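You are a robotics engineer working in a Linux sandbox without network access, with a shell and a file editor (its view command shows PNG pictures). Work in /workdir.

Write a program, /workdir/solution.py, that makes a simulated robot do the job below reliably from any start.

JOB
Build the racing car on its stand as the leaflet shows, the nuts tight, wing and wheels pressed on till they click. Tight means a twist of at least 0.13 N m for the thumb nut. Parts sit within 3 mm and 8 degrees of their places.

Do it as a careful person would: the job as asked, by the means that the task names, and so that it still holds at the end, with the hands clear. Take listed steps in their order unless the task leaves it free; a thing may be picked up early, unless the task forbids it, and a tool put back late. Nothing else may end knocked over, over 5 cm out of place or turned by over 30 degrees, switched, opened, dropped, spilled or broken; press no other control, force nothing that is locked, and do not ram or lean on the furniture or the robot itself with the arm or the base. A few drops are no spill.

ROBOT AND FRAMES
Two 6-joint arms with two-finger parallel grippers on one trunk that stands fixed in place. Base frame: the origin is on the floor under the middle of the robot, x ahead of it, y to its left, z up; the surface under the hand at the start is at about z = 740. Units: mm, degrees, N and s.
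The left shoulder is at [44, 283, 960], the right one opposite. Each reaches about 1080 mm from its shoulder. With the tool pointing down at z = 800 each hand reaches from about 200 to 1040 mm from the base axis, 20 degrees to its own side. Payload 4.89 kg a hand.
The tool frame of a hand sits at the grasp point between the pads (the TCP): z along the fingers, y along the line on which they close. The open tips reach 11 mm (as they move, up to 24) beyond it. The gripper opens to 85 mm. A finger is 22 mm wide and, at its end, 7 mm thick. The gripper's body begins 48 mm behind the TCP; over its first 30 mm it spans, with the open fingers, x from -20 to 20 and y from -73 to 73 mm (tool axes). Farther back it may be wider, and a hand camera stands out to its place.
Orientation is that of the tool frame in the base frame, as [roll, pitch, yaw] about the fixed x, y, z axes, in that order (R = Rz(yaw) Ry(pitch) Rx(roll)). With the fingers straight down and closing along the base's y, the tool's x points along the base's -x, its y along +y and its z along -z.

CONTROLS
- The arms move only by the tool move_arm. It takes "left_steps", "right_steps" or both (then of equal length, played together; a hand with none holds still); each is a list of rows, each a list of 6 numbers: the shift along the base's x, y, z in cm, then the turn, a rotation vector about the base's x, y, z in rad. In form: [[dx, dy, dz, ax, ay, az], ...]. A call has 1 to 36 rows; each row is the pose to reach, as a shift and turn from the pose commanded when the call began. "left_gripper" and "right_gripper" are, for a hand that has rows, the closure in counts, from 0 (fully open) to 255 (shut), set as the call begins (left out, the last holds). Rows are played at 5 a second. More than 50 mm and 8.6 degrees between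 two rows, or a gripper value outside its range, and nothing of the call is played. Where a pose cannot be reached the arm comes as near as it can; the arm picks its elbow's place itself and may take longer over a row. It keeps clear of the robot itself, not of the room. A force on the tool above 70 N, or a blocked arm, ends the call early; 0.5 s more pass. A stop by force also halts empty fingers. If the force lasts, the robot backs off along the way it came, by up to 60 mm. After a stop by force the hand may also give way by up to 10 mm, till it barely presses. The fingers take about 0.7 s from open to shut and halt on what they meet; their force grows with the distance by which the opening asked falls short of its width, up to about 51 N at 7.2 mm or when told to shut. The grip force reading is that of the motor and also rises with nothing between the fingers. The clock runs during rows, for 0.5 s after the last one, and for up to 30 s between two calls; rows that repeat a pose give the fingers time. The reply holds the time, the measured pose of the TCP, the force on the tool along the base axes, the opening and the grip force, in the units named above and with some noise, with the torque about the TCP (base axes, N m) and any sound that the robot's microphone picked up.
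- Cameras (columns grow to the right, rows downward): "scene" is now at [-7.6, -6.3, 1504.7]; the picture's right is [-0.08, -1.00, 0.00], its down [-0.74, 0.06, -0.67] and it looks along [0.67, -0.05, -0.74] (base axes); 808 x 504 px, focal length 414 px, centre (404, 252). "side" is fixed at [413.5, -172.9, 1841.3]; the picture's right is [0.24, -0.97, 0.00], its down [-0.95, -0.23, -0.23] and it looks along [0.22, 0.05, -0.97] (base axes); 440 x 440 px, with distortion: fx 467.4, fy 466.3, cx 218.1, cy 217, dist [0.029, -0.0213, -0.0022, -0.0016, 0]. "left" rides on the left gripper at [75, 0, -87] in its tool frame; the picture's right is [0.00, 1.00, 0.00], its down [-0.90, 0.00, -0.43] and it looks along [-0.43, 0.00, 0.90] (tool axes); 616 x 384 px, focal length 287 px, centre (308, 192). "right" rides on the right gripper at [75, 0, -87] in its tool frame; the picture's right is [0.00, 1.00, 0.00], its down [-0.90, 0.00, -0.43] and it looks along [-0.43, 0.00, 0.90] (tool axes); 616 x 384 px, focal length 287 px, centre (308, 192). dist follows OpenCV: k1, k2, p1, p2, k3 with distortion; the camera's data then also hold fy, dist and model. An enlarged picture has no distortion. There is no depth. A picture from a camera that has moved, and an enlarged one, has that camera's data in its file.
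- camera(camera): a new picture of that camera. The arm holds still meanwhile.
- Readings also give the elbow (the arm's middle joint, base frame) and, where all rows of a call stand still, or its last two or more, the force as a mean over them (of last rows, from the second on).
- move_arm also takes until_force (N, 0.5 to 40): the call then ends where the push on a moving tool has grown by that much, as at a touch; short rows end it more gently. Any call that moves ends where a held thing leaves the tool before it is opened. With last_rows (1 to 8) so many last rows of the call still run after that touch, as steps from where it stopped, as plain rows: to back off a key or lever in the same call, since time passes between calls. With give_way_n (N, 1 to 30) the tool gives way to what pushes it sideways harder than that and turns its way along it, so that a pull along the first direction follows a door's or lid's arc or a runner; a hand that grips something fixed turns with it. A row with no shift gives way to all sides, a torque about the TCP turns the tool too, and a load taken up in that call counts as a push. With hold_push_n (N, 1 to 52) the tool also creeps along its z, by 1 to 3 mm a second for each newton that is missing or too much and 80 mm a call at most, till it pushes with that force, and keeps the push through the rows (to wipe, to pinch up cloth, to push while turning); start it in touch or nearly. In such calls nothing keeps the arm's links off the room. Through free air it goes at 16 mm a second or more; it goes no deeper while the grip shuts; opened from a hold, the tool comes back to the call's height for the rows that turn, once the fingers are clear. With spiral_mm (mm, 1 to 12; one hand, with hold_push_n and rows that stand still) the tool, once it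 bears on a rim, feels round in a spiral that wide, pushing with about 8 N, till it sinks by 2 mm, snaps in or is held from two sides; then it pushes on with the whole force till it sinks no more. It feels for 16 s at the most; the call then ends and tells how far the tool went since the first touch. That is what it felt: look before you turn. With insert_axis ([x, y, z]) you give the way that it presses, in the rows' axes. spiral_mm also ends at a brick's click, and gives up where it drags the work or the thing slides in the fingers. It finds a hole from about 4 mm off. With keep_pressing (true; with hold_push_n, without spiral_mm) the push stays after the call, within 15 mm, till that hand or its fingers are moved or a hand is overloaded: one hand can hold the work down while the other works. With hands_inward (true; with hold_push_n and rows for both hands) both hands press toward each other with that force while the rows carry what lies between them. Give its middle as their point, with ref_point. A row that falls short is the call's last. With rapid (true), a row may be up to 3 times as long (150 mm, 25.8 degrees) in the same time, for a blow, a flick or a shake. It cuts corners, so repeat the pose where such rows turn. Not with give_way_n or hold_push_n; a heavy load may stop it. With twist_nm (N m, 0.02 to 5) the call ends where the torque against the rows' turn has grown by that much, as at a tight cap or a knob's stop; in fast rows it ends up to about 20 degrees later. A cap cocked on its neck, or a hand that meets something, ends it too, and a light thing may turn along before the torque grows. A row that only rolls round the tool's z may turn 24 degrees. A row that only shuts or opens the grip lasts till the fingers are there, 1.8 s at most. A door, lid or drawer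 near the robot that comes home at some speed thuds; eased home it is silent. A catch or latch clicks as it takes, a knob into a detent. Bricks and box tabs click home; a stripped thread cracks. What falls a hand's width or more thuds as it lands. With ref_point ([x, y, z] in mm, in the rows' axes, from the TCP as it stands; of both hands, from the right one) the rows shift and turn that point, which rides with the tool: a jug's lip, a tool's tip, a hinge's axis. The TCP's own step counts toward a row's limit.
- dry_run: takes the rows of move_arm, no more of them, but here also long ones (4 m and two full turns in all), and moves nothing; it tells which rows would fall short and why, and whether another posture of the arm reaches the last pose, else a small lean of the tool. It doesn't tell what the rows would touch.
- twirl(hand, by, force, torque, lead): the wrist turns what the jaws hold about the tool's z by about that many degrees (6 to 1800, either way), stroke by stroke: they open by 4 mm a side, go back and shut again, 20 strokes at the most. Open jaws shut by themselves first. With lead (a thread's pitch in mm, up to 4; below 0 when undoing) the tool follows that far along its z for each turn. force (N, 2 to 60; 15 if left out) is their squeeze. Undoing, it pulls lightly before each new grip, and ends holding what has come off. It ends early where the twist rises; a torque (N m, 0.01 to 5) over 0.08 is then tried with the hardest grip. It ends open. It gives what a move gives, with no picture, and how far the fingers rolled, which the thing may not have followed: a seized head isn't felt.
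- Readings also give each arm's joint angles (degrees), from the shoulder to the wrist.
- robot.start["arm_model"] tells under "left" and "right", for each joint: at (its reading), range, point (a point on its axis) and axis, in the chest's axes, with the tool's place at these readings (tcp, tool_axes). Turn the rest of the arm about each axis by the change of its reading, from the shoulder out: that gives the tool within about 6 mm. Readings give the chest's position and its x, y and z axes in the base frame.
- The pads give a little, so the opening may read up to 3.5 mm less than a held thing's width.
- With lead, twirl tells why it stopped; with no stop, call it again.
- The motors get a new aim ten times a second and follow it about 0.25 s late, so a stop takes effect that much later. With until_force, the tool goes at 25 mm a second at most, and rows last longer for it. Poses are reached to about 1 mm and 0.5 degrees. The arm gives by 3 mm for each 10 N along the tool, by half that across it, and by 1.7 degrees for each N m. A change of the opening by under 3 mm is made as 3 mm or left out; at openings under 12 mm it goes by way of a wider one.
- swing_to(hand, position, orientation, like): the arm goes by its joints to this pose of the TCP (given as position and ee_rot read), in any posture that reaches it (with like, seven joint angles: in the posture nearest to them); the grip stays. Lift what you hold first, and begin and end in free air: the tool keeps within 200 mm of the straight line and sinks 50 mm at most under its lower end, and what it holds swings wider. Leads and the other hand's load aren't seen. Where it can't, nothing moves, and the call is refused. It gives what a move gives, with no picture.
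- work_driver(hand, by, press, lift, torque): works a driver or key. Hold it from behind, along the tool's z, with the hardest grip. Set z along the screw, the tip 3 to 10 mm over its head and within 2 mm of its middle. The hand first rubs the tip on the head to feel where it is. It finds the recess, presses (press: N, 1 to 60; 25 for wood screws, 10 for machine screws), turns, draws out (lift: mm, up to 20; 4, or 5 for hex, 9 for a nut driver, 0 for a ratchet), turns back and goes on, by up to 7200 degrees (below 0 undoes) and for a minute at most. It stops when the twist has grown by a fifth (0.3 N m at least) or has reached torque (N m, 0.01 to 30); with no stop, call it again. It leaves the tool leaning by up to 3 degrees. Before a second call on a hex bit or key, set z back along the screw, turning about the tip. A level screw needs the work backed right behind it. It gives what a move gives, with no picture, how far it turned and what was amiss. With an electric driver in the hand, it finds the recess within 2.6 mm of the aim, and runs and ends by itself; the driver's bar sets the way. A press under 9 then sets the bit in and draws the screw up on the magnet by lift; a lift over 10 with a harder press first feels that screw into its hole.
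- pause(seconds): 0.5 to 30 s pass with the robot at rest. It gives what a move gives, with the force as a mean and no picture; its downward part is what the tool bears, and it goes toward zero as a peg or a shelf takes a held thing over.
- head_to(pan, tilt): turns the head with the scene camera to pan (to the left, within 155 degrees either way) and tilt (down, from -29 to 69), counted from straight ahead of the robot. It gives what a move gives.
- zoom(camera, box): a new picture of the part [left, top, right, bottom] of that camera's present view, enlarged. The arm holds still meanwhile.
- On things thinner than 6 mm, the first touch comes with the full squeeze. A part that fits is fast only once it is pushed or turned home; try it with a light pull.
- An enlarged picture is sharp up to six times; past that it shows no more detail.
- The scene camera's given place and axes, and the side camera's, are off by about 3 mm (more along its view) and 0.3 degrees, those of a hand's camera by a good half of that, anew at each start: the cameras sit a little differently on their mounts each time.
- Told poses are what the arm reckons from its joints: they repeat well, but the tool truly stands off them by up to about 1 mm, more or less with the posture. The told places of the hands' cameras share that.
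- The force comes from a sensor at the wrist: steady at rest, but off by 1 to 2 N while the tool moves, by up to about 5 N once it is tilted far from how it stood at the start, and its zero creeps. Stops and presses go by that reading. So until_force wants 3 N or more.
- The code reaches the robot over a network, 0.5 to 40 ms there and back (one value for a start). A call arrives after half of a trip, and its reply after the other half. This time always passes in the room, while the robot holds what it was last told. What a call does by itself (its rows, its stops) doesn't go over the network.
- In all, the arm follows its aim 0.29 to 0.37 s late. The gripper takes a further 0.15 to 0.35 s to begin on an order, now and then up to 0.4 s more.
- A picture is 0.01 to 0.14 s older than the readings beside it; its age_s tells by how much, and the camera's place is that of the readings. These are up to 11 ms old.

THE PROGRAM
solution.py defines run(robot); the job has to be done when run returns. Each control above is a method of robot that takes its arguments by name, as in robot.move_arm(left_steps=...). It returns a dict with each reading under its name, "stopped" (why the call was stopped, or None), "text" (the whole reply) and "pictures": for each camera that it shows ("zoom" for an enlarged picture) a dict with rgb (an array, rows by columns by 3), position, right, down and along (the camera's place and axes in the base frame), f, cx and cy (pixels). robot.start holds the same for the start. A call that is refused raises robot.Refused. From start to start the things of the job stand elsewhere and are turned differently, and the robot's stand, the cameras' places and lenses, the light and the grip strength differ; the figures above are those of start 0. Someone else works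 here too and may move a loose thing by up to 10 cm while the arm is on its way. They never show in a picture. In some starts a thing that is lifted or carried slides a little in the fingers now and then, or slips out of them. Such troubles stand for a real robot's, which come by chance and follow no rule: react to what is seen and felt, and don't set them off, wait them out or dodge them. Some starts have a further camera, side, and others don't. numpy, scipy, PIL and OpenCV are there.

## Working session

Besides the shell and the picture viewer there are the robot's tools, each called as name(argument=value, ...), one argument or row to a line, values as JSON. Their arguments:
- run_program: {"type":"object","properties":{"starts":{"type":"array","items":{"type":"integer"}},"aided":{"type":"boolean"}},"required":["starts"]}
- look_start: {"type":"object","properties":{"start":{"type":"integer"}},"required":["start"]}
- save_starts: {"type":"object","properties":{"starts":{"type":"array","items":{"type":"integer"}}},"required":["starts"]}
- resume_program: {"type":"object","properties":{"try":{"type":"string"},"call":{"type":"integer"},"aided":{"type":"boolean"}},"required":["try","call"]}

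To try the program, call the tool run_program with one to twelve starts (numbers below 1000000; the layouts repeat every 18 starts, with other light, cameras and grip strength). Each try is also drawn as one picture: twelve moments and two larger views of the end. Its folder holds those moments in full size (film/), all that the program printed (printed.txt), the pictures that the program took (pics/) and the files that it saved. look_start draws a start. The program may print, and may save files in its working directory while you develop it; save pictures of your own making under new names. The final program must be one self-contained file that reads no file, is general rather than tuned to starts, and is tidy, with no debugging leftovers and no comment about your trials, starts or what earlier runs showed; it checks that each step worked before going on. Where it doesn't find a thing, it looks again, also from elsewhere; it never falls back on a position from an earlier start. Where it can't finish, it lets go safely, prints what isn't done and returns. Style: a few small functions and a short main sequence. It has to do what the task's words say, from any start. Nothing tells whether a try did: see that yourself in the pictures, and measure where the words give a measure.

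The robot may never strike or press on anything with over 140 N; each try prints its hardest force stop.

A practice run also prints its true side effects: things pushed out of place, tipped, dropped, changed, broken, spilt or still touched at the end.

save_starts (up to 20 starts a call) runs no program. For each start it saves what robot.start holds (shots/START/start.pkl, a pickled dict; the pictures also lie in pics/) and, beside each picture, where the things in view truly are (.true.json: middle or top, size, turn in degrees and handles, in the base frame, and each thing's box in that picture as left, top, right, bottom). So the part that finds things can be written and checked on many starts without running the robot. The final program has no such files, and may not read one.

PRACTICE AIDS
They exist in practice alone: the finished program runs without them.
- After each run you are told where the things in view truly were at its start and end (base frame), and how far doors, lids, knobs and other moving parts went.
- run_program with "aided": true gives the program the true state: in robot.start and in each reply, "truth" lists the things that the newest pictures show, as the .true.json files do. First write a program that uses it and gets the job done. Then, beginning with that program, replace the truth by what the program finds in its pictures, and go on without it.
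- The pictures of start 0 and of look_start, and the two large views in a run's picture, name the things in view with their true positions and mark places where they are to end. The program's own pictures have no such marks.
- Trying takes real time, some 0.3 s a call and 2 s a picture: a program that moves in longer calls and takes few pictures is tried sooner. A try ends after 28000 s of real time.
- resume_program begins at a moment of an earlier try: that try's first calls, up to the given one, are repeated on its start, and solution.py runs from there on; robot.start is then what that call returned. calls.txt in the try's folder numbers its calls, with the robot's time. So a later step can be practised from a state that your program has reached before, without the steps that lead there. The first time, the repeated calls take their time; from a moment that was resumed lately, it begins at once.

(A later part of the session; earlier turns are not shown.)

```bash
cd /workdir && cat src/b_*.py src/c_*.py
```

```text
# ---------------------------------------------------------------- the kit

BOTH = (-1, 1)


def pocket(x, y, half_x, half_y, top):
    """A walled recess on the deck for a part of this half length and half width."""
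    a, b = half_x + 0.45, half_y + 0.45
    rims = [box(x - a - w, x + a + w, y - b - w, y + b + w, z, z) for w, z in
            ((3.1, top), (3.1, 43), (0, 43), (0, top - 1.15))]
    ends = [box(x + s * (a + 0.1), x + s * (a + 3), y - b - 3, y + b + 3, 43, top - 1.15, edges=False) for s in BOTH]
    sides = [box(x - a, x + a, y + s * (b + 0.1), y + s * (b + 3), 43, top - 1.15, edges=False) for s in BOTH]
    return rims + ends + sides


def axle_unit(s):
    """Gearbox, tower, hubs, shock absorbers and axles at the front (-1) or the rear (1)."""
    solids = [box(s * 88.3, s * 111.4, -17.6, 17.6, 43, 67.4, "dark", 2),
              box(s * 91.1, s * 108.8, -49.8, 49.8, 43, 47.1, "dark", 1),
              box(s * 111.8, s * 114.3, -30.8, 30.8, 63.5, 87.4, "dark"),
              box(s * 97, s * 103, -47, 47, 53, 65, edges=False)]
    for t in BOTH:
        solids += [box(s * 93, s * 106.9, t * 46.5, t * 55.4, 44.1, 66.6, "dark", 2),
                   box(s * 108, s * 111, t * 31, t * 52, 62, 67.4, edges=False),
                   rod("y", 55.9, s * 100, 3, t * 55.4, t * 70.5), rod("z", s * 100.1, t * 11, 1.65, 67.7, 67.7)]
    return solids


# The chassis's frame lies on the table under the middle of the stand, with x towards the car's rear.
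STUDS = ((-73, 24), (45, 24))
CHASSIS = Model(
    box(-87.8, 87.8, -45.6, 45.6, 40, 43, "dark", 3), box(-136.7, -87.8, -22.8, 22.8, 40, 43, "dark", 2),
    box(87.8, 114, -22.8, 22.8, 40, 43, edges=False), box(114.2, 129.8, -29, 29, 86.5, 89.8, "dark", 1),
    *pocket(-14, 24, 48, 17, 49.8), *pocket(-56, -25, 17, 8, 49.8), *pocket(-12, -25, 15, 11, 49.8),
    *pocket(28, -25, 15, 13, 49.8), *pocket(70, 0, 13, 22, 55.8), *axle_unit(-1), *axle_unit(1),
    rod("z", 69, -37, 6.45, 43, 58.6), *[rod("z", x, y, 4.1, 43, 64.9) for x, y in STUDS],
    *[rod("z", x, y, 1.95, 64.9, 76) for x, y in STUDS], *[rod("z", 124, s * 22, 2.75, 89.8, 100) for s in BOTH],
    *[rod("z", -128, s * 15, 2.75, 43, 66) for s in BOTH], spacing=2.5)
STAND = Model(box(-60.4, 60.4, -48, 48, 0, 8), box(-47, 47, -36, 36, 8, 40), box(-35, 35, -54.5, 54.5, 28, 42.5))
LEAFLET = Model(Solid([(0, 180), (265, 325), (265, 327), (0, 374)], -210, 210, "y", "white"), spacing=8)
RACK = Model(box(-38, 38, -24, 42, -36, -22))
BLOCK = Model(rod("z", 0, 0, 27, -8, 2), rod("z", 0, 0, 9, 2, 14))

# A part's frame has the chassis's axes once the part is in place.
CONTROLLER = Model(box(-14.95, 14.95, -12.9, 12.9, 0, 14, "dark", 1.5),
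                   *[box(-13.65, 13.65, k * 3.84 - 0.9, k * 3.84 + 0.9, 14, 22.75, "red") for k in range(-3, 4)])
RECEIVER = Model(box(-14.85, 14.85, -10.85, 10.85, 0, 18.45, "yellow", 1.5),
                 box(8.5, 13.6, -8.55, 8.55, 18.75, 18.75, "dark"), box(-12, 5.1, -8.55, 8.55, 18.5, 18.5, "white"))
SERVO = Model(box(-16.95, 16.95, -7.9, 7.9, 0, 27.5, "purple", 1.5), rod("z", -8, 0, 5.3, 27.5, 31, "dark"),
              box(-22.9, -2.9, -3.1, 3.1, 31, 33.3, "white", 2.8))
MOTOR = Model(rod("y", 13, 0, 13.05, -13.8, 13.8, "green"), rod("y", 13, 0, 4.2, -22, 22),
              *[rod("y", 13, 0, 12.9, s * 13.8, s * 20.65, "metal") for s in BOTH])
BATTERY = Model(box(-47.8, 47.8, -16.85, 16.85, 0, 21.9, "white", 2),
                *[box(s * 7.4, s * 36.6, -16.95, 16.95, 1.5, 22, "blue") for s in BOTH])
STRAP = Model(box(-66, 66, -8, 8, 0, 3.2, "orange", 3), box(-21.8, 21.8, -5.8, 5.8, 3.2, 14.5, "orange", 1.5),
              *[rod("z", s * 59, 0, 2.55, 3.2, 3.2) for s in BOTH])
NUT = Model(rod("z", 0, 0, 9.45, 2.9, 12.9, "yellow"), rod("z", 0, 0, 6, 0, 2.9, edges=False),
            rod("z", 0, 0, 2.2, 12.95, 12.95, "dark"), spacing=1.0)
AERIAL = Model(rod("z", 0, 0, 3, 0, 16), rod("z", 0, 0, 4.9, 16, 34, "dark"),
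               rod("z", 0, 0, 1.9, 34, 112, "pink"), rod("z", 0, 0, 2.5, 112, 120, "dark"))
WING = Model(box(-17, 15, -52, 52, 0, 4, "white"), box(-14.8, 14.7, -4.85, 4.85, 4, 16, "white", 1),
             Solid([(0, 15), (4, 15), (12, 27.6), (9, 27.6)], -52, 52, "y", "white"),
             *[Solid([(0, -17), (7.2, -17), (20.1, 6.1), (20.1, 29), (0, 29)], s * 52, s * 55, "y", "red")
               for s in BOTH], *[rod("z", 0, s * 22, 3.1, 4, 4) for s in BOTH])
BUMPER = Model(box(-10, 10, -46, 46, 0, 16.35, "grey", 9), *[rod("z", 0, s * 15, 3.2, 16.4, 16.4) for s in BOTH])
WHEEL = Model(rod("y", 0, 0, 27.7, -10.3, 10.3, "dark"), rod("y", 0, 0, 25.9, -11.9, 11.9, "dark"),
              rod("y", 0, 0, 18.9, -11.95, -11.95, "yellow", facing=-1), rod("y", 0, 0, 18.9, 11.95, 11.95, "dark"))


# ---------------------------------------------------------------- the gripper

WIDEST = 85.2
CAMERA = shift(75, 0, -87) @ turn("zy", (90, -25.5))
# The camera's case, the plug and the wrist, with room to spare.
BULK = Model(box(40, 102, -24, 24, -125, -76), box(-58, -30, -21, 21, -127, -77), rod("z", 0, 0, 44, -305, -96))


def tip(opening):
    """How far the finger tips reach beyond the tool's origin."""
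    return np.sqrt(57.5 ** 2 - (opening / 2 - 5.5) ** 2) - 33


@cache
def gripper(opening):
    inner, end, shut = opening / 2, tip(opening), 1 - opening / WIDEST
    knuckle = (70 - 8 * shut ** 2, -92 + 25 * shut)
    solids = [Solid([(-20, -48), (20, -48), (43, -80), (43, -100), (-43, -100), (-43, -80)], -20, 20, "x"),
              rod("z", 0, 0, 38, -205, -98), box(-54, -30, -17, 17, -123, -81), box(30, 70, -6, 6, -127, -100)]
    for s in BOTH:
        links = [(inner, end - 38), (inner + 13, end - 37), (inner + 31, end - 44), (knuckle[0] + 1, knuckle[1] + 4),
                 (knuckle[0] - 5, knuckle[1] - 5), (14, -86), (8, -80)]
        solids += [box(-11, 11, s * inner, s * (inner + 7.5), end - 37.5, end),
                   box(-7.5, 7.5, s * (inner + 7), s * (inner + 13.5), end - 40, end - 6),
                   Solid([(s * y, z) for y, z in links], -17, 17, "x")]
    return Model(*solids)


def pads(opening):
    """The edges of both finger tips that the hand's camera sees."""
    inner, end = opening / 2, tip(opening)
    face = [(end - 37.5, -11), (end - 37.5, 11), *rounded(end - 20, end, -11, 11, 3.6)]
    return Model(*[Solid(face, s * inner, s * (inner + 1.45), "y") for s in BOTH],
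                 *[Solid(rounded(*sorted((s * (inner + 1.45), s * (inner + 6.65))), end - 37.45, end - 3.6, 0), 11, 11, "x")
                   for s in BOTH], spacing=0.7)


# ---------------------------------------------------------------- seeing

WOOD = np.array([190, 160, 115])
# Ranges of hue, saturation and brightness, once the table top has been given the colour WOOD.
COLOURS = {"wood": (26, 50, 0.22, 0.56, 0.25, 9), "yellow": (33, 64, 0.6, 1, 0.14, 9),
           "orange": (12, 32, 0.56, 1, 0.2, 9), "red": (-16, 14, 0.42, 1, 0.12, 9),
           "pink": (-45, 3, 0.25, 1, 0.3, 9), "purple": (250, 318, 0.22, 1, 0.12, 9),
           "blue": (200, 238, 0.3, 1, 0.2, 9), "green": (90, 155, 0.25, 1, 0.12, 9),
           "white": (0, 360, 0, 0.22, 0.45, 9), "grey": (0, 360, 0, 0.26, 0.1, 0.75),
           "metal": (0, 360, 0, 0.45, 0, 9), "dark": (0, 360, 0, 0.3, 0, 0.45)}
# What colours also look like in glare and in deep shade.
EXTREMES = {"yellow": (38, 70, 0.2, 1, 0.96, 9), "dark": (0, 360, 0, 1, 0, 0.14)}


def coloured(rgb, colour):
    hue, saturation, brightness = cv2.split(cv2.cvtColor(np.maximum(rgb, 0) / np.float32(255), cv2.COLOR_RGB2HSV))
    mask = False
    for h0, h1, s0, s1, v0, v1 in (ranges[colour] for ranges in (COLOURS, EXTREMES) if colour in ranges):
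        mask |= ((hue - h0) % 360 <= h1 - h0) & (s0 <= saturation) & (saturation <= s1) & (v0 <= brightness) & (
            brightness <= v1)
    return mask


class View:
    """A picture and the pose of its camera. `blockers` are the models and poses of known things that may hide others."""

    def __init__(self, rgb, focal, centre, pose, blockers=()):
        self.rgb, self.focal, self.centre, self.pose = rgb, focal, np.array(centre, float), pose
        self.blockers, self.size = list(blockers), np.array(rgb.shape[1::-1])

    def behind(self, blockers):
        return View(self.rgb, self.focal, self.centre, self.pose, blockers)

    def local(self, pose, points):
        return apply(inverse(self.pose) @ pose, points)

    def pixels(self, local):
        return local[..., :2] / np.maximum(local[..., 2:], 1) * self.focal + self.centre

    def cut(self, point, radius, grain):
        """A small view of all within the radius of a point, with pixels of `grain` mm there."""
        local = self.local(np.eye(4), point)
        scale = local[2] / self.focal / grain
        half = int(radius * np.linalg.norm(local) / local[2] / grain)
        corner = half - self.pixels(local) * scale
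        rgb = cv2.GaussianBlur(self.rgb, (0, 0), 0.4 / scale) if scale < 0.7 else self.rgb
        rgb = cv2.warpAffine(rgb, np.c_[np.eye(2) * scale, corner], (2 * half + 1,) * 2, borderValue=(-1, -1, -1))
        return View(rgb, self.focal * scale, self.centre * scale + corner, self.pose, self.blockers)

    def paint(self, model, pose, canvas, ink):
        """Draws the solids of a model, each with the value that `ink` gives for it, if any."""
        relative, eye = inverse(self.pose) @ pose, apply(inverse(pose), self.pose[:3, 3])
        for solid in sorted(model.solids, key=lambda solid: not solid.beyond(model.solids[0], eye)):
            corners, value = apply(relative, solid.corners), ink(solid)
            front, back = corners[corners[:, 2] > 10], corners[corners[:, 2] <= 10]
            if not value or not len(front):
                continue
            cuts = front[:, None] + (back - front[:, None]) * (front[:, None, 2:] - 10) / (front[:, None] - back)[..., 2:]
            outline = self.pixels(np.vstack([front, cuts.reshape(-1, 3)]))
            cv2.fillConvexPoly(canvas, cv2.convexHull(np.round(outline * 8).astype(np.int32)), value, shift=3)
        return canvas

    def hidden(self, level):
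        """Where the picture shows nothing, or a known thing that reaches higher than the level."""
        canvas = np.uint8(self.rgb[..., 0] < 0)
        for model, pose in self.blockers:
            self.paint(model, pose, canvas, lambda solid: int(apply(pose, solid.corners)[:, 2].max() > level))
        return cv2.dilate(canvas, np.ones((3, 3))) > 0

    def from_above(self, mask, points):
        """The values of a mask where these points of the room appear."""
        spots = self.pixels(self.local(np.eye(4), points)).astype(np.float32)
        shown = np.float32(mask & ~self.hidden(points[0, 0, 2]))
        return cv2.remap(shown, spots[..., 0], spots[..., 1], cv2.INTER_LINEAR)

    def visible(self, model, pose, most=700):
        """The edge samples of a model that should show in this picture."""
        edges, eye = model.edges, apply(inverse(pose), self.pose[:3, 3])
        first, second = ((edges[:, k:k + 3] * (eye - edges[:, :3])).sum(1) > 0 for k in (6, 9))
        local = self.local(pose, edges[:, :3])
        inside = (np.abs(self.pixels(local) - self.size / 2) < self.size / 2 - 6).all(1) & (local[:, 2] > 30)
        edges = edges[inside & np.where(edges[:, 12] > 0, first | second, first != second)]
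        edges = edges[np.unique(np.linspace(0, len(edges) - 1, min(most, len(edges))).astype(int))]
        for other, where in [(model, pose), *(b for b in self.blockers if b[0] is not model)]:
            to_other = inverse(where)
            edges = edges[~other.hides(apply(to_other, self.pose[:3, 3]), apply(to_other @ pose, edges[:, :3]))]
        return edges


class Camera:
    """Takes the pictures of one camera, tinted so that the table top has the colour WOOD."""

    def __init__(self, robot, name):
        self.robot, self.name, self.first, self.gains = robot, name, robot.start["pictures"][name], None

    def view(self, picture, pose):
        rgb = picture["rgb"].astype(np.float32)
        sample = rgb[::4, ::4]
        if self.gains is None:
            warm = sample[(sample[..., 0] > 90) & (sample[..., 0] > 1.25 * sample[..., 2])]
            self.gains = np.float32(WOOD / np.median(warm, axis=0) if len(warm) > 400 else (1, 1, 1))
        wood = sample[coloured(sample * self.gains, "wood")] * self.gains
        exposure = WOOD[0] / np.percentile(wood[:, 0], 60) if len(wood) > 400 else 1
        centre = picture["cx"] - 0.5, picture["cy"] - 0.5
        return View(rgb * self.gains * np.float32(exposure), picture["f"], centre, pose)

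    def snap(self, pose, points=None):
        """A new view from the camera at this pose; given points, an enlarged one that shows them."""
        if points is None:
            return self.view(self.robot.camera(camera=self.name)["pictures"][self.name], pose)
        whole = View(self.first["rgb"], self.first["f"], (self.first["cx"], self.first["cy"]), pose)
        spots = whole.pixels(whole.local(np.eye(4), points))
        span = whole.size * np.clip((np.ptp(spots, axis=0) / whole.size).max(), 0.25, 1)
        corner = np.clip((spots.min(0) + spots.max(0) - span) / 2, 0, whole.size - span)
        frame = [int(edge) for edge in (*corner, *corner + span)]
        return self.view(self.robot.zoom(camera=self.name, box=frame)["pictures"]["zoom"], pose)


def around(point, radius):
    """Points on a ball, to frame a picture with."""
    return point + radius * np.vstack([np.eye(3), -np.eye(3), unit(np.array(list(product(BOTH, repeat=3))))])


PROFILE = np.arange(-17, 18)


def edge_evidence(view, edges, pose, reach):
    """Looks across each edge sample for steps in the picture.

    Gives the samples in the camera's frame, the direction across each, the mm per profile step, and per step the
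    exact place and the weight of a colour step there.
    """
    local = view.local(pose, edges[:, :3])
    spots, scale = view.pixels(local), view.focal / local[:, 2]
    along = unit(view.pixels(view.local(pose, edges[:, :3] + 0.1 * edges[:, 3:6])) - spots)
    across = along[:, ::-1] * [1, -1]
    stride = max(0.8, reach * np.median(scale) / 14)
    smooth = cv2.GaussianBlur(np.sqrt(view.rgb + 8) * 20, (0, 0), stride)
    line = spots[:, None] + across[:, None] * PROFILE[:, None] * stride
    lines = [np.float32(line + along[:, None] * k * stride) for k in (-2.5, 0, 2.5)]
    left, middle, right = (cv2.remap(smooth, g[..., 0], g[..., 1], cv2.INTER_LINEAR, borderMode=cv2.BORDER_REPLICATE)
                           for g in lines)
    profile = (left + middle + right) / 3
    slope = np.linalg.norm(profile[:, 2:] - profile[:, :-2], axis=2) / 2
    before, here, after = slope[:, :-2], slope[:, 1:-1], slope[:, 2:]
    peak = (here > before) & (here >= after)
    places = PROFILE[2:-2] + peak * (before - after) / np.minimum(2 * (before - 2 * here + after), -1e-6)
    strength = np.maximum(here - np.linalg.norm(left - right, axis=2)[:, 2:-2] / 5, 0) ** 3
    direction = np.c_[across, -(across * local[:, :2]).sum(1) / local[:, 2]]
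    return local, direction, stride / scale, places, peak * strength / (strength + 3.5 ** 3)


def edge_rows(sights, pivot, motion, correction, reach):
    """Stacks the evidence of all sights with how each edge moves as the thing (6) and the camera's mount (6) do."""
    stacks = []
    for view, model, pose, moves in sights:
        view = View(view.rgb, view.focal, view.centre, view.pose @ correction, view.blockers)
        pose = motion @ pose if moves else pose
        edges = view.visible(model, pose)
        if len(edges) > 5:
            local, direction, *evidence = edge_evidence(view, edges, pose, reach)
            to_pivot = inverse(motion @ pivot) @ view.pose
            point, way = apply(to_pivot, local), direction @ to_pivot[:3, :3].T * moves
            stacks.append((np.c_[way, np.cross(point, way), -direction, -np.cross(local, direction)], *evidence))
    return [np.concatenate(column) for column in zip(*stacks)]


def best_guess(slopes, grain, weights, spread):
    """Of many random steps within the spread, the one that puts most edges on colour steps."""
    steps = np.random.default_rng(0).uniform(-1.6, 1.6, (3000, len(spread))) * spread
    steps *= np.linspace(0, 1, len(steps))[:, None] ** 0.2
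    some = np.arange(0, len(grain), len(grain) // 300 + 1)
    near = np.pad(cv2.GaussianBlur(np.float32(weights[some]), (7, 1), 1.4), ((0, 0), (1, 1)), constant_values=0.03)
    index = np.clip(np.round(steps @ slopes[some].T / grain[some]) + near.shape[1] // 2, 0, near.shape[1] - 1)
    scores = near[np.arange(len(some)), index.astype(int)].mean(1)
    return steps[np.argmax(scores * (1 - 0.01 * ((steps / spread) ** 2).sum(1)))]


def align(sights, pivot, spread, mount_spread=(0,) * 6):
    """Moves a thing until its edges lie on those in the pictures.

    A sight is a view, a model, its pose and whether it moves with the thing. The spreads say how far the thing may be
    off along and about the pivot's axes, and the camera on its mount (mm, degrees). Gives the thing's motion in the
    base frame, the mount's correction, and the share of the edges that were found.
    """
    spread = np.maximum(np.r_[spread, mount_spread], 1e-3) * np.tile(np.repeat([1, np.pi / 180], 3), 2)
    widest = 2 * max(spread[:3].max(), spread[6:9].max(), 1)
    state, share = np.zeros(12), 0.0
    for stage, reach in enumerate((widest, widest / 2, 1.4, 0.9, 0.6)):
        rows = edge_rows(sights, pivot, pivot @ nudge(state[:6]) @ inverse(pivot), nudge(state[6:]), reach)
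        if not rows:
            break
        slopes, grain, places, weights = rows
        step = best_guess(slopes, grain, weights, spread) if stage == 0 else np.zeros(12)
        for width in np.geomspace(0.25 * reach, 0.15 * reach, 5):
            width = np.maximum(width, 0.8 * grain)
            miss = places * grain[:, None] - (slopes @ step)[:, None]
            pull = weights * np.exp(-0.5 * (miss / width[:, None]) ** 2)
            total = pull.sum(1)
            weighted = slopes.T * total / (total + 0.15) / width ** 2 / 8
            step += np.linalg.solve(weighted @ slopes + np.diag(spread ** -2),
                                    weighted @ ((pull * miss).sum(1) / (total + 1e-9)) - (state + step) / spread ** 2)
        state, share = state + step, np.minimum(total, 1).mean()
    return pivot @ nudge(state[:6]) @ inverse(pivot), nudge(state[6:]), share


def measure(views, model, pose, spread, pivot=None):
    """The pose of a thing that is roughly known, and the share of its edges that were found."""
    pivot = shift(*apply(pose, model.middle)) if pivot is None else pivot
    motion, _, share = align([(view, model, pose, True) for view in views], pivot, spread)
    return motion @ pose, share


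def likeness(view, model, colour, poses, slack):
    """How well the model's colours match at each pose, shifted level by up to the slack; best first, with the poses."""
    grain = max(0.8, model.reach / 45)
    middle = apply(poses[0], model.middle)
    patch = view.cut(middle, model.reach + 6 + slack, grain)
    names = list(dict.fromkeys([colour] + [solid.colour for solid in model.solids if solid.colour]))
    inks = {name: number + 1 for number, name in enumerate(names)}
    hidden = patch.hidden(middle[2])
    masks = np.float32(np.dstack([np.where(hidden, 0.3, coloured(patch.rgb, name)) for name in names]))
    border, found = int(slack / grain), []
    for pose in poses:
        drawn = patch.paint(model, pose, np.zeros(masks.shape[:2], np.uint8), lambda solid: inks.get(solid.colour))
        areas = np.float32(drawn[..., None] == np.arange(1, len(names) + 1))
        roots = np.sqrt(areas.sum((0, 1)) + 10)
        template = areas / roots / (areas.sum((0, 1)) / roots + 1e-6).sum()
        ring = (cv2.dilate(drawn, np.ones((9, 9))) > 0) & (cv2.dilate(drawn, np.ones((3, 3))) == 0)
        template[..., 0] -= 0.7 * ring / max(ring.sum(), 1)
        template = template[border:len(template) - border, border:len(template) - border]
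        _, score, _, spot = cv2.minMaxLoc(cv2.matchTemplate(masks, np.float32(template), cv2.TM_CCORR))
        pixel = patch.pixels(patch.local(pose, model.middle)) + spot - border
        ray = patch.pose[:3, :3] @ np.r_[(pixel - patch.centre) / patch.focal, 1]
        start, eye = apply(pose, model.middle), patch.pose[:3, 3]
        found.append((score, shift(*eye + ray * (start[2] - eye[2]) / ray[2] - start) @ pose))
    return sorted(found, key=lambda item: -item[0])


TABLE = 740.0
TABLE_GRID = np.stack(np.meshgrid(np.arange(200.0, 1150, 3), np.arange(-660.0, 660, 3), TABLE), -1)[:, :, 0]


def colour_spots(view, colour, height, size, most):
    """Points at a height over the table where a colour stands out most from its surroundings, at least `size` apart."""
    points = TABLE_GRID + (0, 0, height)
    mask = view.from_above(coloured(view.rgb, colour), points)
    amount = cv2.GaussianBlur(mask, (0, 0), size / 9) - cv2.blur(mask, (size, size))
    spots = []
    while len(spots) < most and amount.max() > 0.06:
        spots.append(points[np.unravel_index(amount.argmax(), amount.shape)])
        amount[np.linalg.norm(points - spots[-1], axis=2) < size] = 0
    return spots


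def verdict(view, model, colour, pose, spread=(2, 2, 0, 0, 0, 4)):
    """How well a thing shows at a pose that is about right, by its colours and edges, and its exact pose."""
    pose, share = measure([view], model, pose, spread)
    return (likeness(view, model, colour, [pose], 0)[0][0] + share) / 2, pose


def recognise(view, model, colour, point, rests, slack):
    """The best match of a thing near a point of the table, as a score and a pose; `rests` are its ways to lie."""
    matches = []
    for rest, period in rests:
        poses = [shift(*point) @ turn("z", yaw) @ rest for yaw in range(0, period, 10)]
        poses = [shift(*point[:2] - apply(pose, model.middle)[:2]) @ pose for pose in poses]
        ranked = likeness(view, model, colour, poses, slack)
        for _ in range(3):
            matches += ranked[:1]
            ranked = [match for match in ranked if 35 < apart(match[1], ranked[0][1])[1] < period - 35]
    best = max(matches, key=lambda match: match[0])
    results = [verdict(view, model, colour, pose) for score, pose in matches if score > max(0.3, best[0] - 0.12)]
    return max(results, key=lambda result: result[0], default=(0.0, best[1]))
```

```bash
cd /workdir && cat src/f_*.py src/g_*.py
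```

```text
# ---------------------------------------------------------------- the bench and the ways over it

class Bench:
    """All that is known of the work place."""

    def __init__(self, robot):
        self.robot, self.head = robot, Camera(robot, "scene")
        self.hands = Hand(robot, "left"), Hand(robot, "right")
        self.eye = None                     # the pose of the head's camera
        self.car = self.stand = None        # the chassis, and its pose when it is in its place
        self.fixtures = []                  # models and poses of what stays where it is
        self.loose, self.refuted = [], []   # parts on the table; sightings that were wrong
        self.fitted = []                    # kinds and seats of the parts on the car
        self.handled = set()                # the kinds of which a part may have tumbled
        self.tried = []                     # kinds and hands of the attempts that have gone wrong

    def other(self, hand):
        return self.hands[hand is self.hands[0]]

    def place(self, kind, seat):
        return (self.stand if kind is chassis else self.car.pose) @ seat

    def leave(self, thing):
        """Notes that a thing has left a hand; it has to be looked at again before it is taken."""
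        thing.sure = False
        if thing is not self.car:
            self.loose.append(thing)

    def misplaced(self, slack, angle):
        """Whether the car has slid along its stand by more than the slack, or has left its bed between the cheeks."""
        along, *across = (inverse(self.stand) @ self.car.pose)[:3, 3]
        return abs(along) > slack or np.linalg.norm(across) > 2 or apart(self.stand, self.car.pose)[1] > angle

    def strapped(self):
        """Whether the car can be lifted by its strap."""
        return [kind for kind, _ in self.fitted].count(nut) == nut.count

    def occupied(self, seat):
        return any(apart(seat, taken)[0] < 1 for _, taken in self.fitted)

    def shapes(self, without=None):
        """The models and poses of everything but the hands, what they hold, and one thing."""
        held = [without, *(hand.load for hand in self.hands)]
        things = [thing for thing in (self.car, *self.loose) if thing and thing not in held]
        return (self.fixtures + [(thing.kind.model, thing.pose) for thing in things]
                + [shape for thing in self.loose for shape in thing.holder()]
                + [(kind.model, self.car.pose @ seat) for kind, seat in self.fitted])

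    def blockers(self, without=None):
        """What may hide a thing from a camera."""
        shapes = [shape for shape in self.shapes(without) if shape[0] not in (RACK, BLOCK)]
        return shapes + [shape for hand in self.hands for shape in hand.shapes()]

    def obstacles(self, hand, without=None):
        """What a hand must keep clear of. The other hand counts if it is at work; otherwise it makes room."""
        other = self.other(hand)
        busy = other.load or other.way_out is not None
        return self.shapes(without) + ([*other.shapes(), (BULK, other.pose)] if busy else [])

    def missing(self, kind):
        known = [thing.kind for thing in (*self.loose, *(hand.load for hand in self.hands)) if thing]
        return kind.count - (known + [fitted for fitted, _ in self.fitted]).count(kind)


def free(hand, tool, opening, obstacles, margin, carried=None):
    """Whether a hand can be at a pose; `carried` is the model of its load and the tool's pose in that model's frame."""
    joints = posture(hand.sign, tool)
    moving = [(gripper(round(opening)), tool), (BULK, tool)]
    if joints is None or joints[0][:, 2].min() < TABLE + 75:
        return False
    if min(apply(pose, model.corners)[:, 2].min() for model, pose in moving) < TABLE + 1.5:
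        return False
    if carried:
        moving.append((carried[0], tool @ inverse(carried[1])))
    for model, pose in obstacles:
        if any(collide(*shape, model, pose, margin) for shape in moving):
            return False
        if model.reach > 55 and model.distance(apply(inverse(pose), joints[0])).min() < 62:
            return False
    return True


def free_line(hand, start, goal, opening, obstacles, margin, carried=None):
    poses = straight(hand.sign, start, goal, 10 + 2 * margin)
    return poses is not None and all(free(hand, pose, opening, obstacles, margin, carried) for pose in poses)


def strain(hand, tool):
    """How awkward a pose is for an arm; upright, near and with the wrist in mid range is easiest."""
    joints = posture(hand.sign, tool) if tool[2, 2] < -0.45 else None
    if joints is None:
        return np.inf
    stretch = np.linalg.norm(joints[0][2] - (60, 420 * hand.sign, 960))
    return np.degrees(np.arccos(min(-tool[2, 2], 1))) + 0.03 * abs(joints[1]) + 0.03 * stretch


def route(bench, hand, goal, opening):
    """Poses that lead up, across and down to the goal, clear of everything."""
    carried = (hand.load.kind.model, hand.hold) if hand.load else None
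    obstacles, width = bench.obstacles(hand), hand.opening if hand.load else opening

    def raised(tool, height):
        shapes = [(gripper(0), tool), (BULK, tool), *([(carried[0], tool @ inverse(carried[1]))] if carried else [])]
        return shift(z=max(0, TABLE + height - min(apply(pose, model.corners)[:, 2].min() for model, pose in shapes))) @ tool

    beside = [shift(x, y * hand.sign) @ goal for x, y in ((-20, 150), (-20, -150), (-200, 0))]
    detours = [], *([pose] for pose in beside), [shift(520, 150 * hand.sign, TABLE + 330) @ DOWN]
    for detour, height in product(detours, (70, 105, 140, 180, 230, 300)):
        corners = [hand.aim, *(raised(pose, height) for pose in (hand.aim, *detour, goal)), goal]
        legs = list(zip(corners, corners[1:], [1, *[12] * (len(detour) + 1), 1]))
        legs = [leg for leg in legs if max(apart(*leg[:2])) > 0.01]
        if all(free_line(hand, start, end, width, obstacles, margin, carried) for start, end, margin in legs):
            return [pose for start, end, _ in legs for pose in straight(hand.sign, start, end, 45) + [end]] or [goal]
    raise Trouble(f"the {hand.side} arm finds no free way")


def park(bench, hand):
    """Takes an idle hand out of the other's way and out of the head's view."""
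    home = shift(400, 520 * hand.sign, TABLE + 360) @ DOWN
    if not hand.load and hand.way_out is None and apart(hand.aim, home)[0] > 20:
        hand.follow(route(bench, hand, home, hand.opening))


def travel(bench, hand, goal, opening=None):
    park(bench, bench.other(hand))
    hand.draw_back()
    hand.follow(route(bench, hand, goal, max(hand.opening, opening or 0)), opening)


@dataclass
class Grasp:
    """A way to take a thing and to put it down again."""
    hand: Hand
    hold: np.ndarray        # the tool's pose in the thing's frame
    width: float
    tool: np.ndarray        # the tool's pose as it grips
    way_out: np.ndarray     # its pose before and after that
    goal: np.ndarray        # the thing's pose at the end


def way_out(hand, tool, opening, obstacles, carried=None):
    """A free pose that lies a straight move away from a pose among things, or None."""
    level = unit(tool[:3, 2] * (-1, -1, 0))
    for way in (UP, -tool[:3, 2], level + 0.12 * UP)[:1 if tool[2, 2] < -0.99 else 3]:
        goal = shift(*55 * way) @ tool
        if free_line(hand, tool, goal, opening, obstacles, 1.5, carried):
            return goal
    return None


def outward(kind, pose, distance):
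    """The pose of a part that stands this far out of its place."""
    return pose @ shift(*-distance * np.array(kind.inward))


def arrival(hand, kind, hold, width, goal, obstacles, seated):
    """The goal, turned as suits the arm, if a part so held can be brought there and let go; otherwise None."""
    for pose in sorted((goal @ twin for twin in kind.twins), key=lambda pose: strain(hand, pose @ hold)):
        end, hover = pose @ hold, shift(z=30) @ pose @ hold
        if strain(hand, end) == np.inf or seated and kind is nut and np.abs(hold[:2, 2:]).max() > 0.01:
            break
        if seated:
            end = outward(kind, pose, 0 if kind.snaps else kind.short) @ hold
            hover = outward(kind, pose, kind.travel + 12) @ hold
        if (free(hand, end, width + 4, obstacles, 1.5) and way_out(hand, end, width + 4, obstacles) is not None
                and free_line(hand, hover, shift(z=30) @ hover, width, obstacles, 1.5, (kind.model, hold))):
            return pose
    return None


def plan_grasp(bench, thing, goals, hands, seated=False):
    """The easiest grasp with which a thing gets to the first of the goals that can be had, or None."""
    kind, options = thing.kind, []
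    for hand, (index, (hold, _, poorness)), twin in product(hands, enumerate(kind.holds), kind.twins):
        tool = thing.pose @ twin @ hold
        options.append((poorness + strain(hand, tool) + 25 * bench.tried.count((kind, hand)), hand, index, tool))
    options = sorted((option for option in options if option[0] < np.inf), key=lambda option: option[0])
    obstacles = {hand: bench.obstacles(hand, thing) for hand in hands}

    @cache
    def exit_pose(rank):
        _, hand, index, tool = options[rank]
        hold, width, _ = kind.holds[index]
        # A thing that stands in a holder touches it and still lifts off freely.
        others = [shape for shape in obstacles[hand] if shape[0] is not kind.holder]
        if free(hand, tool, width + 8, obstacles[hand], 2) and free(hand, tool, width, [], 0):
            return way_out(hand, tool, width + 8, others, (kind.model, hold))
        return None

    for wish in goals:
        best, least, endings = None, np.inf, {}
        for rank, (cost, hand, index, tool) in enumerate(options):
            hold, width, _ = kind.holds[index]
            if cost + 20 >= least or not seated and exit_pose(rank) is None:
                continue
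            if (hand, index) not in endings:
                endings[hand, index] = arrival(hand, kind, hold, width, wish, obstacles[hand], seated)
            goal = endings[hand, index]
            if goal is not None and cost + strain(hand, goal @ hold) < least and exit_pose(rank) is not None:
                best, least = Grasp(hand, hold, width, tool, exit_pose(rank), goal), cost + strain(hand, goal @ hold)
        if best:
            return best
    return None


def viewpoint(bench, thing):
    """The hand and the pose of its tool from which a thing shows best."""
    model, options = thing.kind.model, []
    points, shapes = apply(thing.pose, model.points[::len(model.points) // 40 + 1]), bench.shapes(thing)
    hands = [hand for hand in bench.hands if not hand.load and hand.way_out is None]
    for yaw, lean in product(range(0, 360, 30), (10, -5, -20, -35)):
        tool = turn("yz", (lean, yaw)) @ DOWN
        eye = thing.middle - (tool @ CAMERA)[:3, 2] * (190 + model.reach)
        tool = shift(*eye - (tool @ CAMERA)[:3, 3]) @ tool
        hidden = np.any([shape.hides(apply(inverse(pose), eye), apply(inverse(pose), points)) for shape, pose in shapes
                         if shape not in (RACK, BLOCK)], axis=0)
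        # Only a slanting look at one of a wheel's faces tells which way round it stands.
        edge_on = max(0, 0.45 - abs((tool @ CAMERA)[:3, 2] @ thing.pose[:3, 1])) if thing.kind is wheel else 0
        options += [(strain(hand, tool) + 150 * (hidden.mean() + edge_on) + 0.05 * apart(hand.aim, tool)[1], hand, tool)
                    for hand in hands]
    for cost, hand, tool in sorted(options, key=lambda option: option[0]):
        if cost < np.inf and free_line(hand, tool, shift(z=40) @ tool, WIDEST, bench.obstacles(hand), 15):
            return hand, tool
    raise Trouble(f"no hand can get a look at the {thing.kind.name}")


# ---------------------------------------------------------------- finding things

def find_car(bench):
    """Finds the chassis with the head's camera, sets both hands' cameras up over it and measures it."""
    for hand in bench.hands:
        park(bench, hand)
    told = bench.head.first
    bench.eye = shift(*told["position"])
    bench.eye[:3, :3] = Rotation.from_matrix(np.c_[told["right"], told["down"], told["along"]]).as_matrix()
    scene = bench.head.snap(bench.eye)
    rests = [(np.eye(4), 360)]
    sightings = [recognise(scene, CHASSIS, "dark", (x, y, TABLE), rests, 50)
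                 for x, y, _ in colour_spots(scene, "dark", 50, 90, 10)]
    for _, seed in sorted(sightings, key=lambda sighting: -sighting[0])[:3]:
        poses = [pose for hand in bench.hands if (pose := meet_car(bench, hand, seed)) is not None]
        if len(poses) == 2:
            break
    else:
        raise Trouble("the chassis was not found")
    bench.stand, bench.car = poses[1], Thing(chassis, poses[1], True)
    seen = measure([scene], CHASSIS, bench.stand, (5, 5, 0, 0, 0, 0.3))[0]
    bench.eye = scene.pose = bench.stand @ inverse(seen) @ bench.eye
    leaflet = likeness(scene.behind([(CHASSIS, bench.stand)]), LEAFLET, "white", [bench.stand], 150)[0][1]
    leaflet = bench.stand @ shift(y=(inverse(bench.stand) @ leaflet)[1, 3])
    bench.fixtures = [(STAND, bench.stand), (LEAFLET, measure([scene], LEAFLET, leaflet, (0, 15, 0, 0, 0, 0))[0])]


def meet_car(bench, hand, seed):
    """The pose of the chassis as a hand sees it near the seed, or None."""
    travel(bench, hand, shift(*seed[:2, 3] - (20, 0), TABLE + 220) @ DOWN, WIDEST)
    view, = hand.look(None)
    hand.calibrate()
    view, = hand.look(None)
    view = view.behind(hand.shapes())
    score, pose = recognise(view, CHASSIS, "dark", seed[:3, 3], [(np.eye(4), 360)], 50)
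    pose = measure([view], CHASSIS, pose, (2, 2, 1, 0, 0, 1))[0]
    return pose if score > 0.45 else None


def head_views(bench):
    """Enlarged views from the head of all the table round the stand."""
    for hand in bench.hands:
        park(bench, hand)
    tiles = [[(x + dx, y + dy, 20) for dx in (-190, 190) for dy in (-250, 250)]
             for x in (-160, 140) for y in (-190, 190)]
    return [bench.head.snap(bench.eye, apply(bench.stand, tile)) for tile in tiles]


def overlap(one, other):
    return collide(one.kind.model, one.pose, other.kind.model, other.pose, -2) or apart(one.pose, other.pose)[0] < 8


def spot(bench, views, kind, rests):
    """Adds the best sightings of a kind to the loose things, as far as some are missing."""
    sightings, blockers = [], bench.blockers()
    height, size = apply(rests[0][0], kind.model.middle)[2], int(np.clip(kind.model.reach, 24, 45))
    for view in (view.behind(blockers) for view in views):
        sightings += [recognise(view, kind.model, kind.colour, (x, y, TABLE), rests, 0.5 * kind.model.reach + 6)
                      for x, y, _ in colour_spots(view, kind.colour, height, size, kind.count + 4)]
    for score, pose in sorted(sightings, key=lambda sighting: -sighting[0]):
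        thing = Thing(kind, pose)
        near = np.abs(thing.middle - bench.stand[:3, 3]).max() < 520
        wrong = any(other.kind is kind and np.linalg.norm(other.middle - thing.middle) < 20 for other in bench.refuted)
        clash = any(overlap(thing, other) for other in bench.loose) or any(
            collide(kind.model, pose, *fixture, -6) for fixture in bench.fixtures if fixture[0] in (STAND, LEAFLET))
        if score > 0.8 * kind.plain and near and not wrong and not clash and bench.missing(kind) > 0:
            bench.loose.append(thing)


def confirm(bench, hand, thing):
    """Measures a loose thing from where the hand is, or forgets it if it is not there."""
    kind = thing.kind
    view, = hand.look(around(thing.middle, kind.model.reach + 35))
    view = view.behind(bench.blockers(thing))
    rests = kind.rests if kind in bench.handled else kind.rests[:1]
    score, pose = recognise(view, kind.model, kind.colour, (*thing.middle[:2], TABLE), rests, 30)
    if score > kind.plain:
        thing.pose, thing.sure = pose, True
    elif thing is bench.car:
        raise Trouble("the chassis cannot be found")
    else:
        bench.loose.remove(thing)
        bench.refuted.append(thing)


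def inspect(bench):
    """Has a hand look at each thing whose pose is in doubt."""
    while doubtful := [thing for thing in (bench.car, *bench.loose) if not thing.sure]:
        thing = max(doubtful, key=lambda thing: (thing.kind is aerial, -thing.middle[1]))
        hand, tool = viewpoint(bench, thing)
        travel(bench, hand, tool, WIDEST)
        confirm(bench, hand, thing)


def take_stock(bench, views):
    """Looks for all that is missing in these views; returns whether everything is accounted for."""
    for tumbled in (False, True):
        for _ in range(3):
            for kind in KINDS:
                if bench.missing(kind) and (kind in bench.handled or not tumbled):
                    spot(bench, views, kind, kind.rests[1:] if tumbled else kind.rests[:1])
            refuted = len(bench.refuted)
            inspect(bench)
            if len(bench.refuted) == refuted:
                break
    return not any(map(bench.missing, KINDS))


def sweep(bench):
    """Whole views from the hands, one after the other, that take in the table round the stand."""
    for (x, y, yaw), side in product(((-30, 170, -90), (-260, 80, 0), (60, 300, 0), (-200, 300, 0)), BOTH):
        hand = bench.hands[side < 0]
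        tool = shift(*bench.stand[:2, 3] + (x, y * side), TABLE + 200) @ turn("z", yaw * side) @ DOWN
        if not hand.load and free(hand, tool, WIDEST, bench.obstacles(hand), 15):
            travel(bench, hand, tool, WIDEST)
            yield hand.look(None)


def search(bench, kind):
    """Looks from one place after another until none of this kind is missing."""
    bench.refuted.clear()
    bench.handled.add(kind)
    for views in chain([head_views(bench)], sweep(bench)):
        take_stock(bench, views)
        if not bench.missing(kind):
            return
    raise Trouble(f"the {kind.name} cannot be found")


def sight_load(hand, views):
    """Measures how the hand holds its load."""
    views, pivot = [view.behind(hand.shapes()) for view in views], hand.pose @ shift(z=tip(hand.width) - 5)
    model, known = hand.load.kind.model, hand.pose @ inverse(hand.hold)
    pose, share = measure(views, model, known, (1, 0.4, 0.3, 0.3, 1, 0.3), pivot)
    slid, better = measure(views, model, known, (4, 0.5, 4, 0.5, 6, 0.5), pivot)
    if better > share + 0.03 and max(apart(slid, pose)) > 2:
        pose, share = measure(views, model, slid, (1, 0.4, 1, 0.3, 2, 0.3), pivot)
    hand.hold = inverse(pose) @ hand.pose
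    return share


def sight_car(bench, hand, *frames):
    """Measures the chassis anew, and the hand's load; returns the views."""
    views = [view.behind(bench.blockers()) for view in hand.look(*frames)]
    if hand.load is not bench.car:
        pose, share = measure(views, CHASSIS, bench.car.pose, (3, 1, 0.7, 0.1, 0.1, 0.8))
        if share < 0.35:
            pose = measure(views, CHASSIS, bench.car.pose, (9, 2, 0.7, 0.1, 0.1, 1.5))[0]
            pose, share = measure(views, CHASSIS, pose, (1, 1, 0.7, 0.1, 0.1, 0.5))
        tilted, better = measure(views, CHASSIS, pose, (1, 1, 1.5, 2, 2, 0.7))
        if better > share + 0.02 and apart(tilted, pose)[1] > 0.9:
            pose, share = tilted, better
        if share < 0.25:
            raise Trouble("the car is not where it should be")
        bench.car.pose = pose
    if hand.load:
        sight_load(hand, views)
    return views


def free_spots(bench, kind, ways, most):
    """Poses in which a thing can be left on bare table: so many for each of these ways to lie, the handiest first."""
    view = bench.head.snap(bench.eye).behind(bench.blockers())
    wood = view.from_above(coloured(view.rgb, "wood"), TABLE_GRID) > 0.5
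    # The table's front face looks like more table top.
    wood = cv2.medianBlur(np.uint8(wood & np.roll(wood, 12, axis=1)), 5)
    room = 3 * cv2.distanceTransform(wood, cv2.DIST_L2, 5)
    shapes, margin = bench.shapes() + [(CHASSIS, bench.stand)], 20 if kind is chassis else 32
    places = sorted(product(range(-380, 40, 20), range(-320, 321, 20)), key=lambda p: np.hypot(p[0] + 150, 0.8 * p[1]))

    def roomy(pose):
        cells = np.int32((apply(pose, kind.model.points)[:, :2] - TABLE_GRID[0, 0, :2]) / 3)
        cells = np.clip(cells, 0, np.array(room.shape[::-1]) - 1)
        return (room[cells[:, 1], cells[:, 0]].min() > margin - 8
                and not any(collide(kind.model, pose, *shape, margin) for shape in shapes))

    for way in ways:
        poses = (shift(*bench.stand[:2, 3] + place, TABLE) @ turn("z", yaw) @ way
                 for place, yaw in product(places, (0, 90, -90, 180, 45, -45, 135, -135)))
        yield from islice(filter(roomy, poses), most)
```

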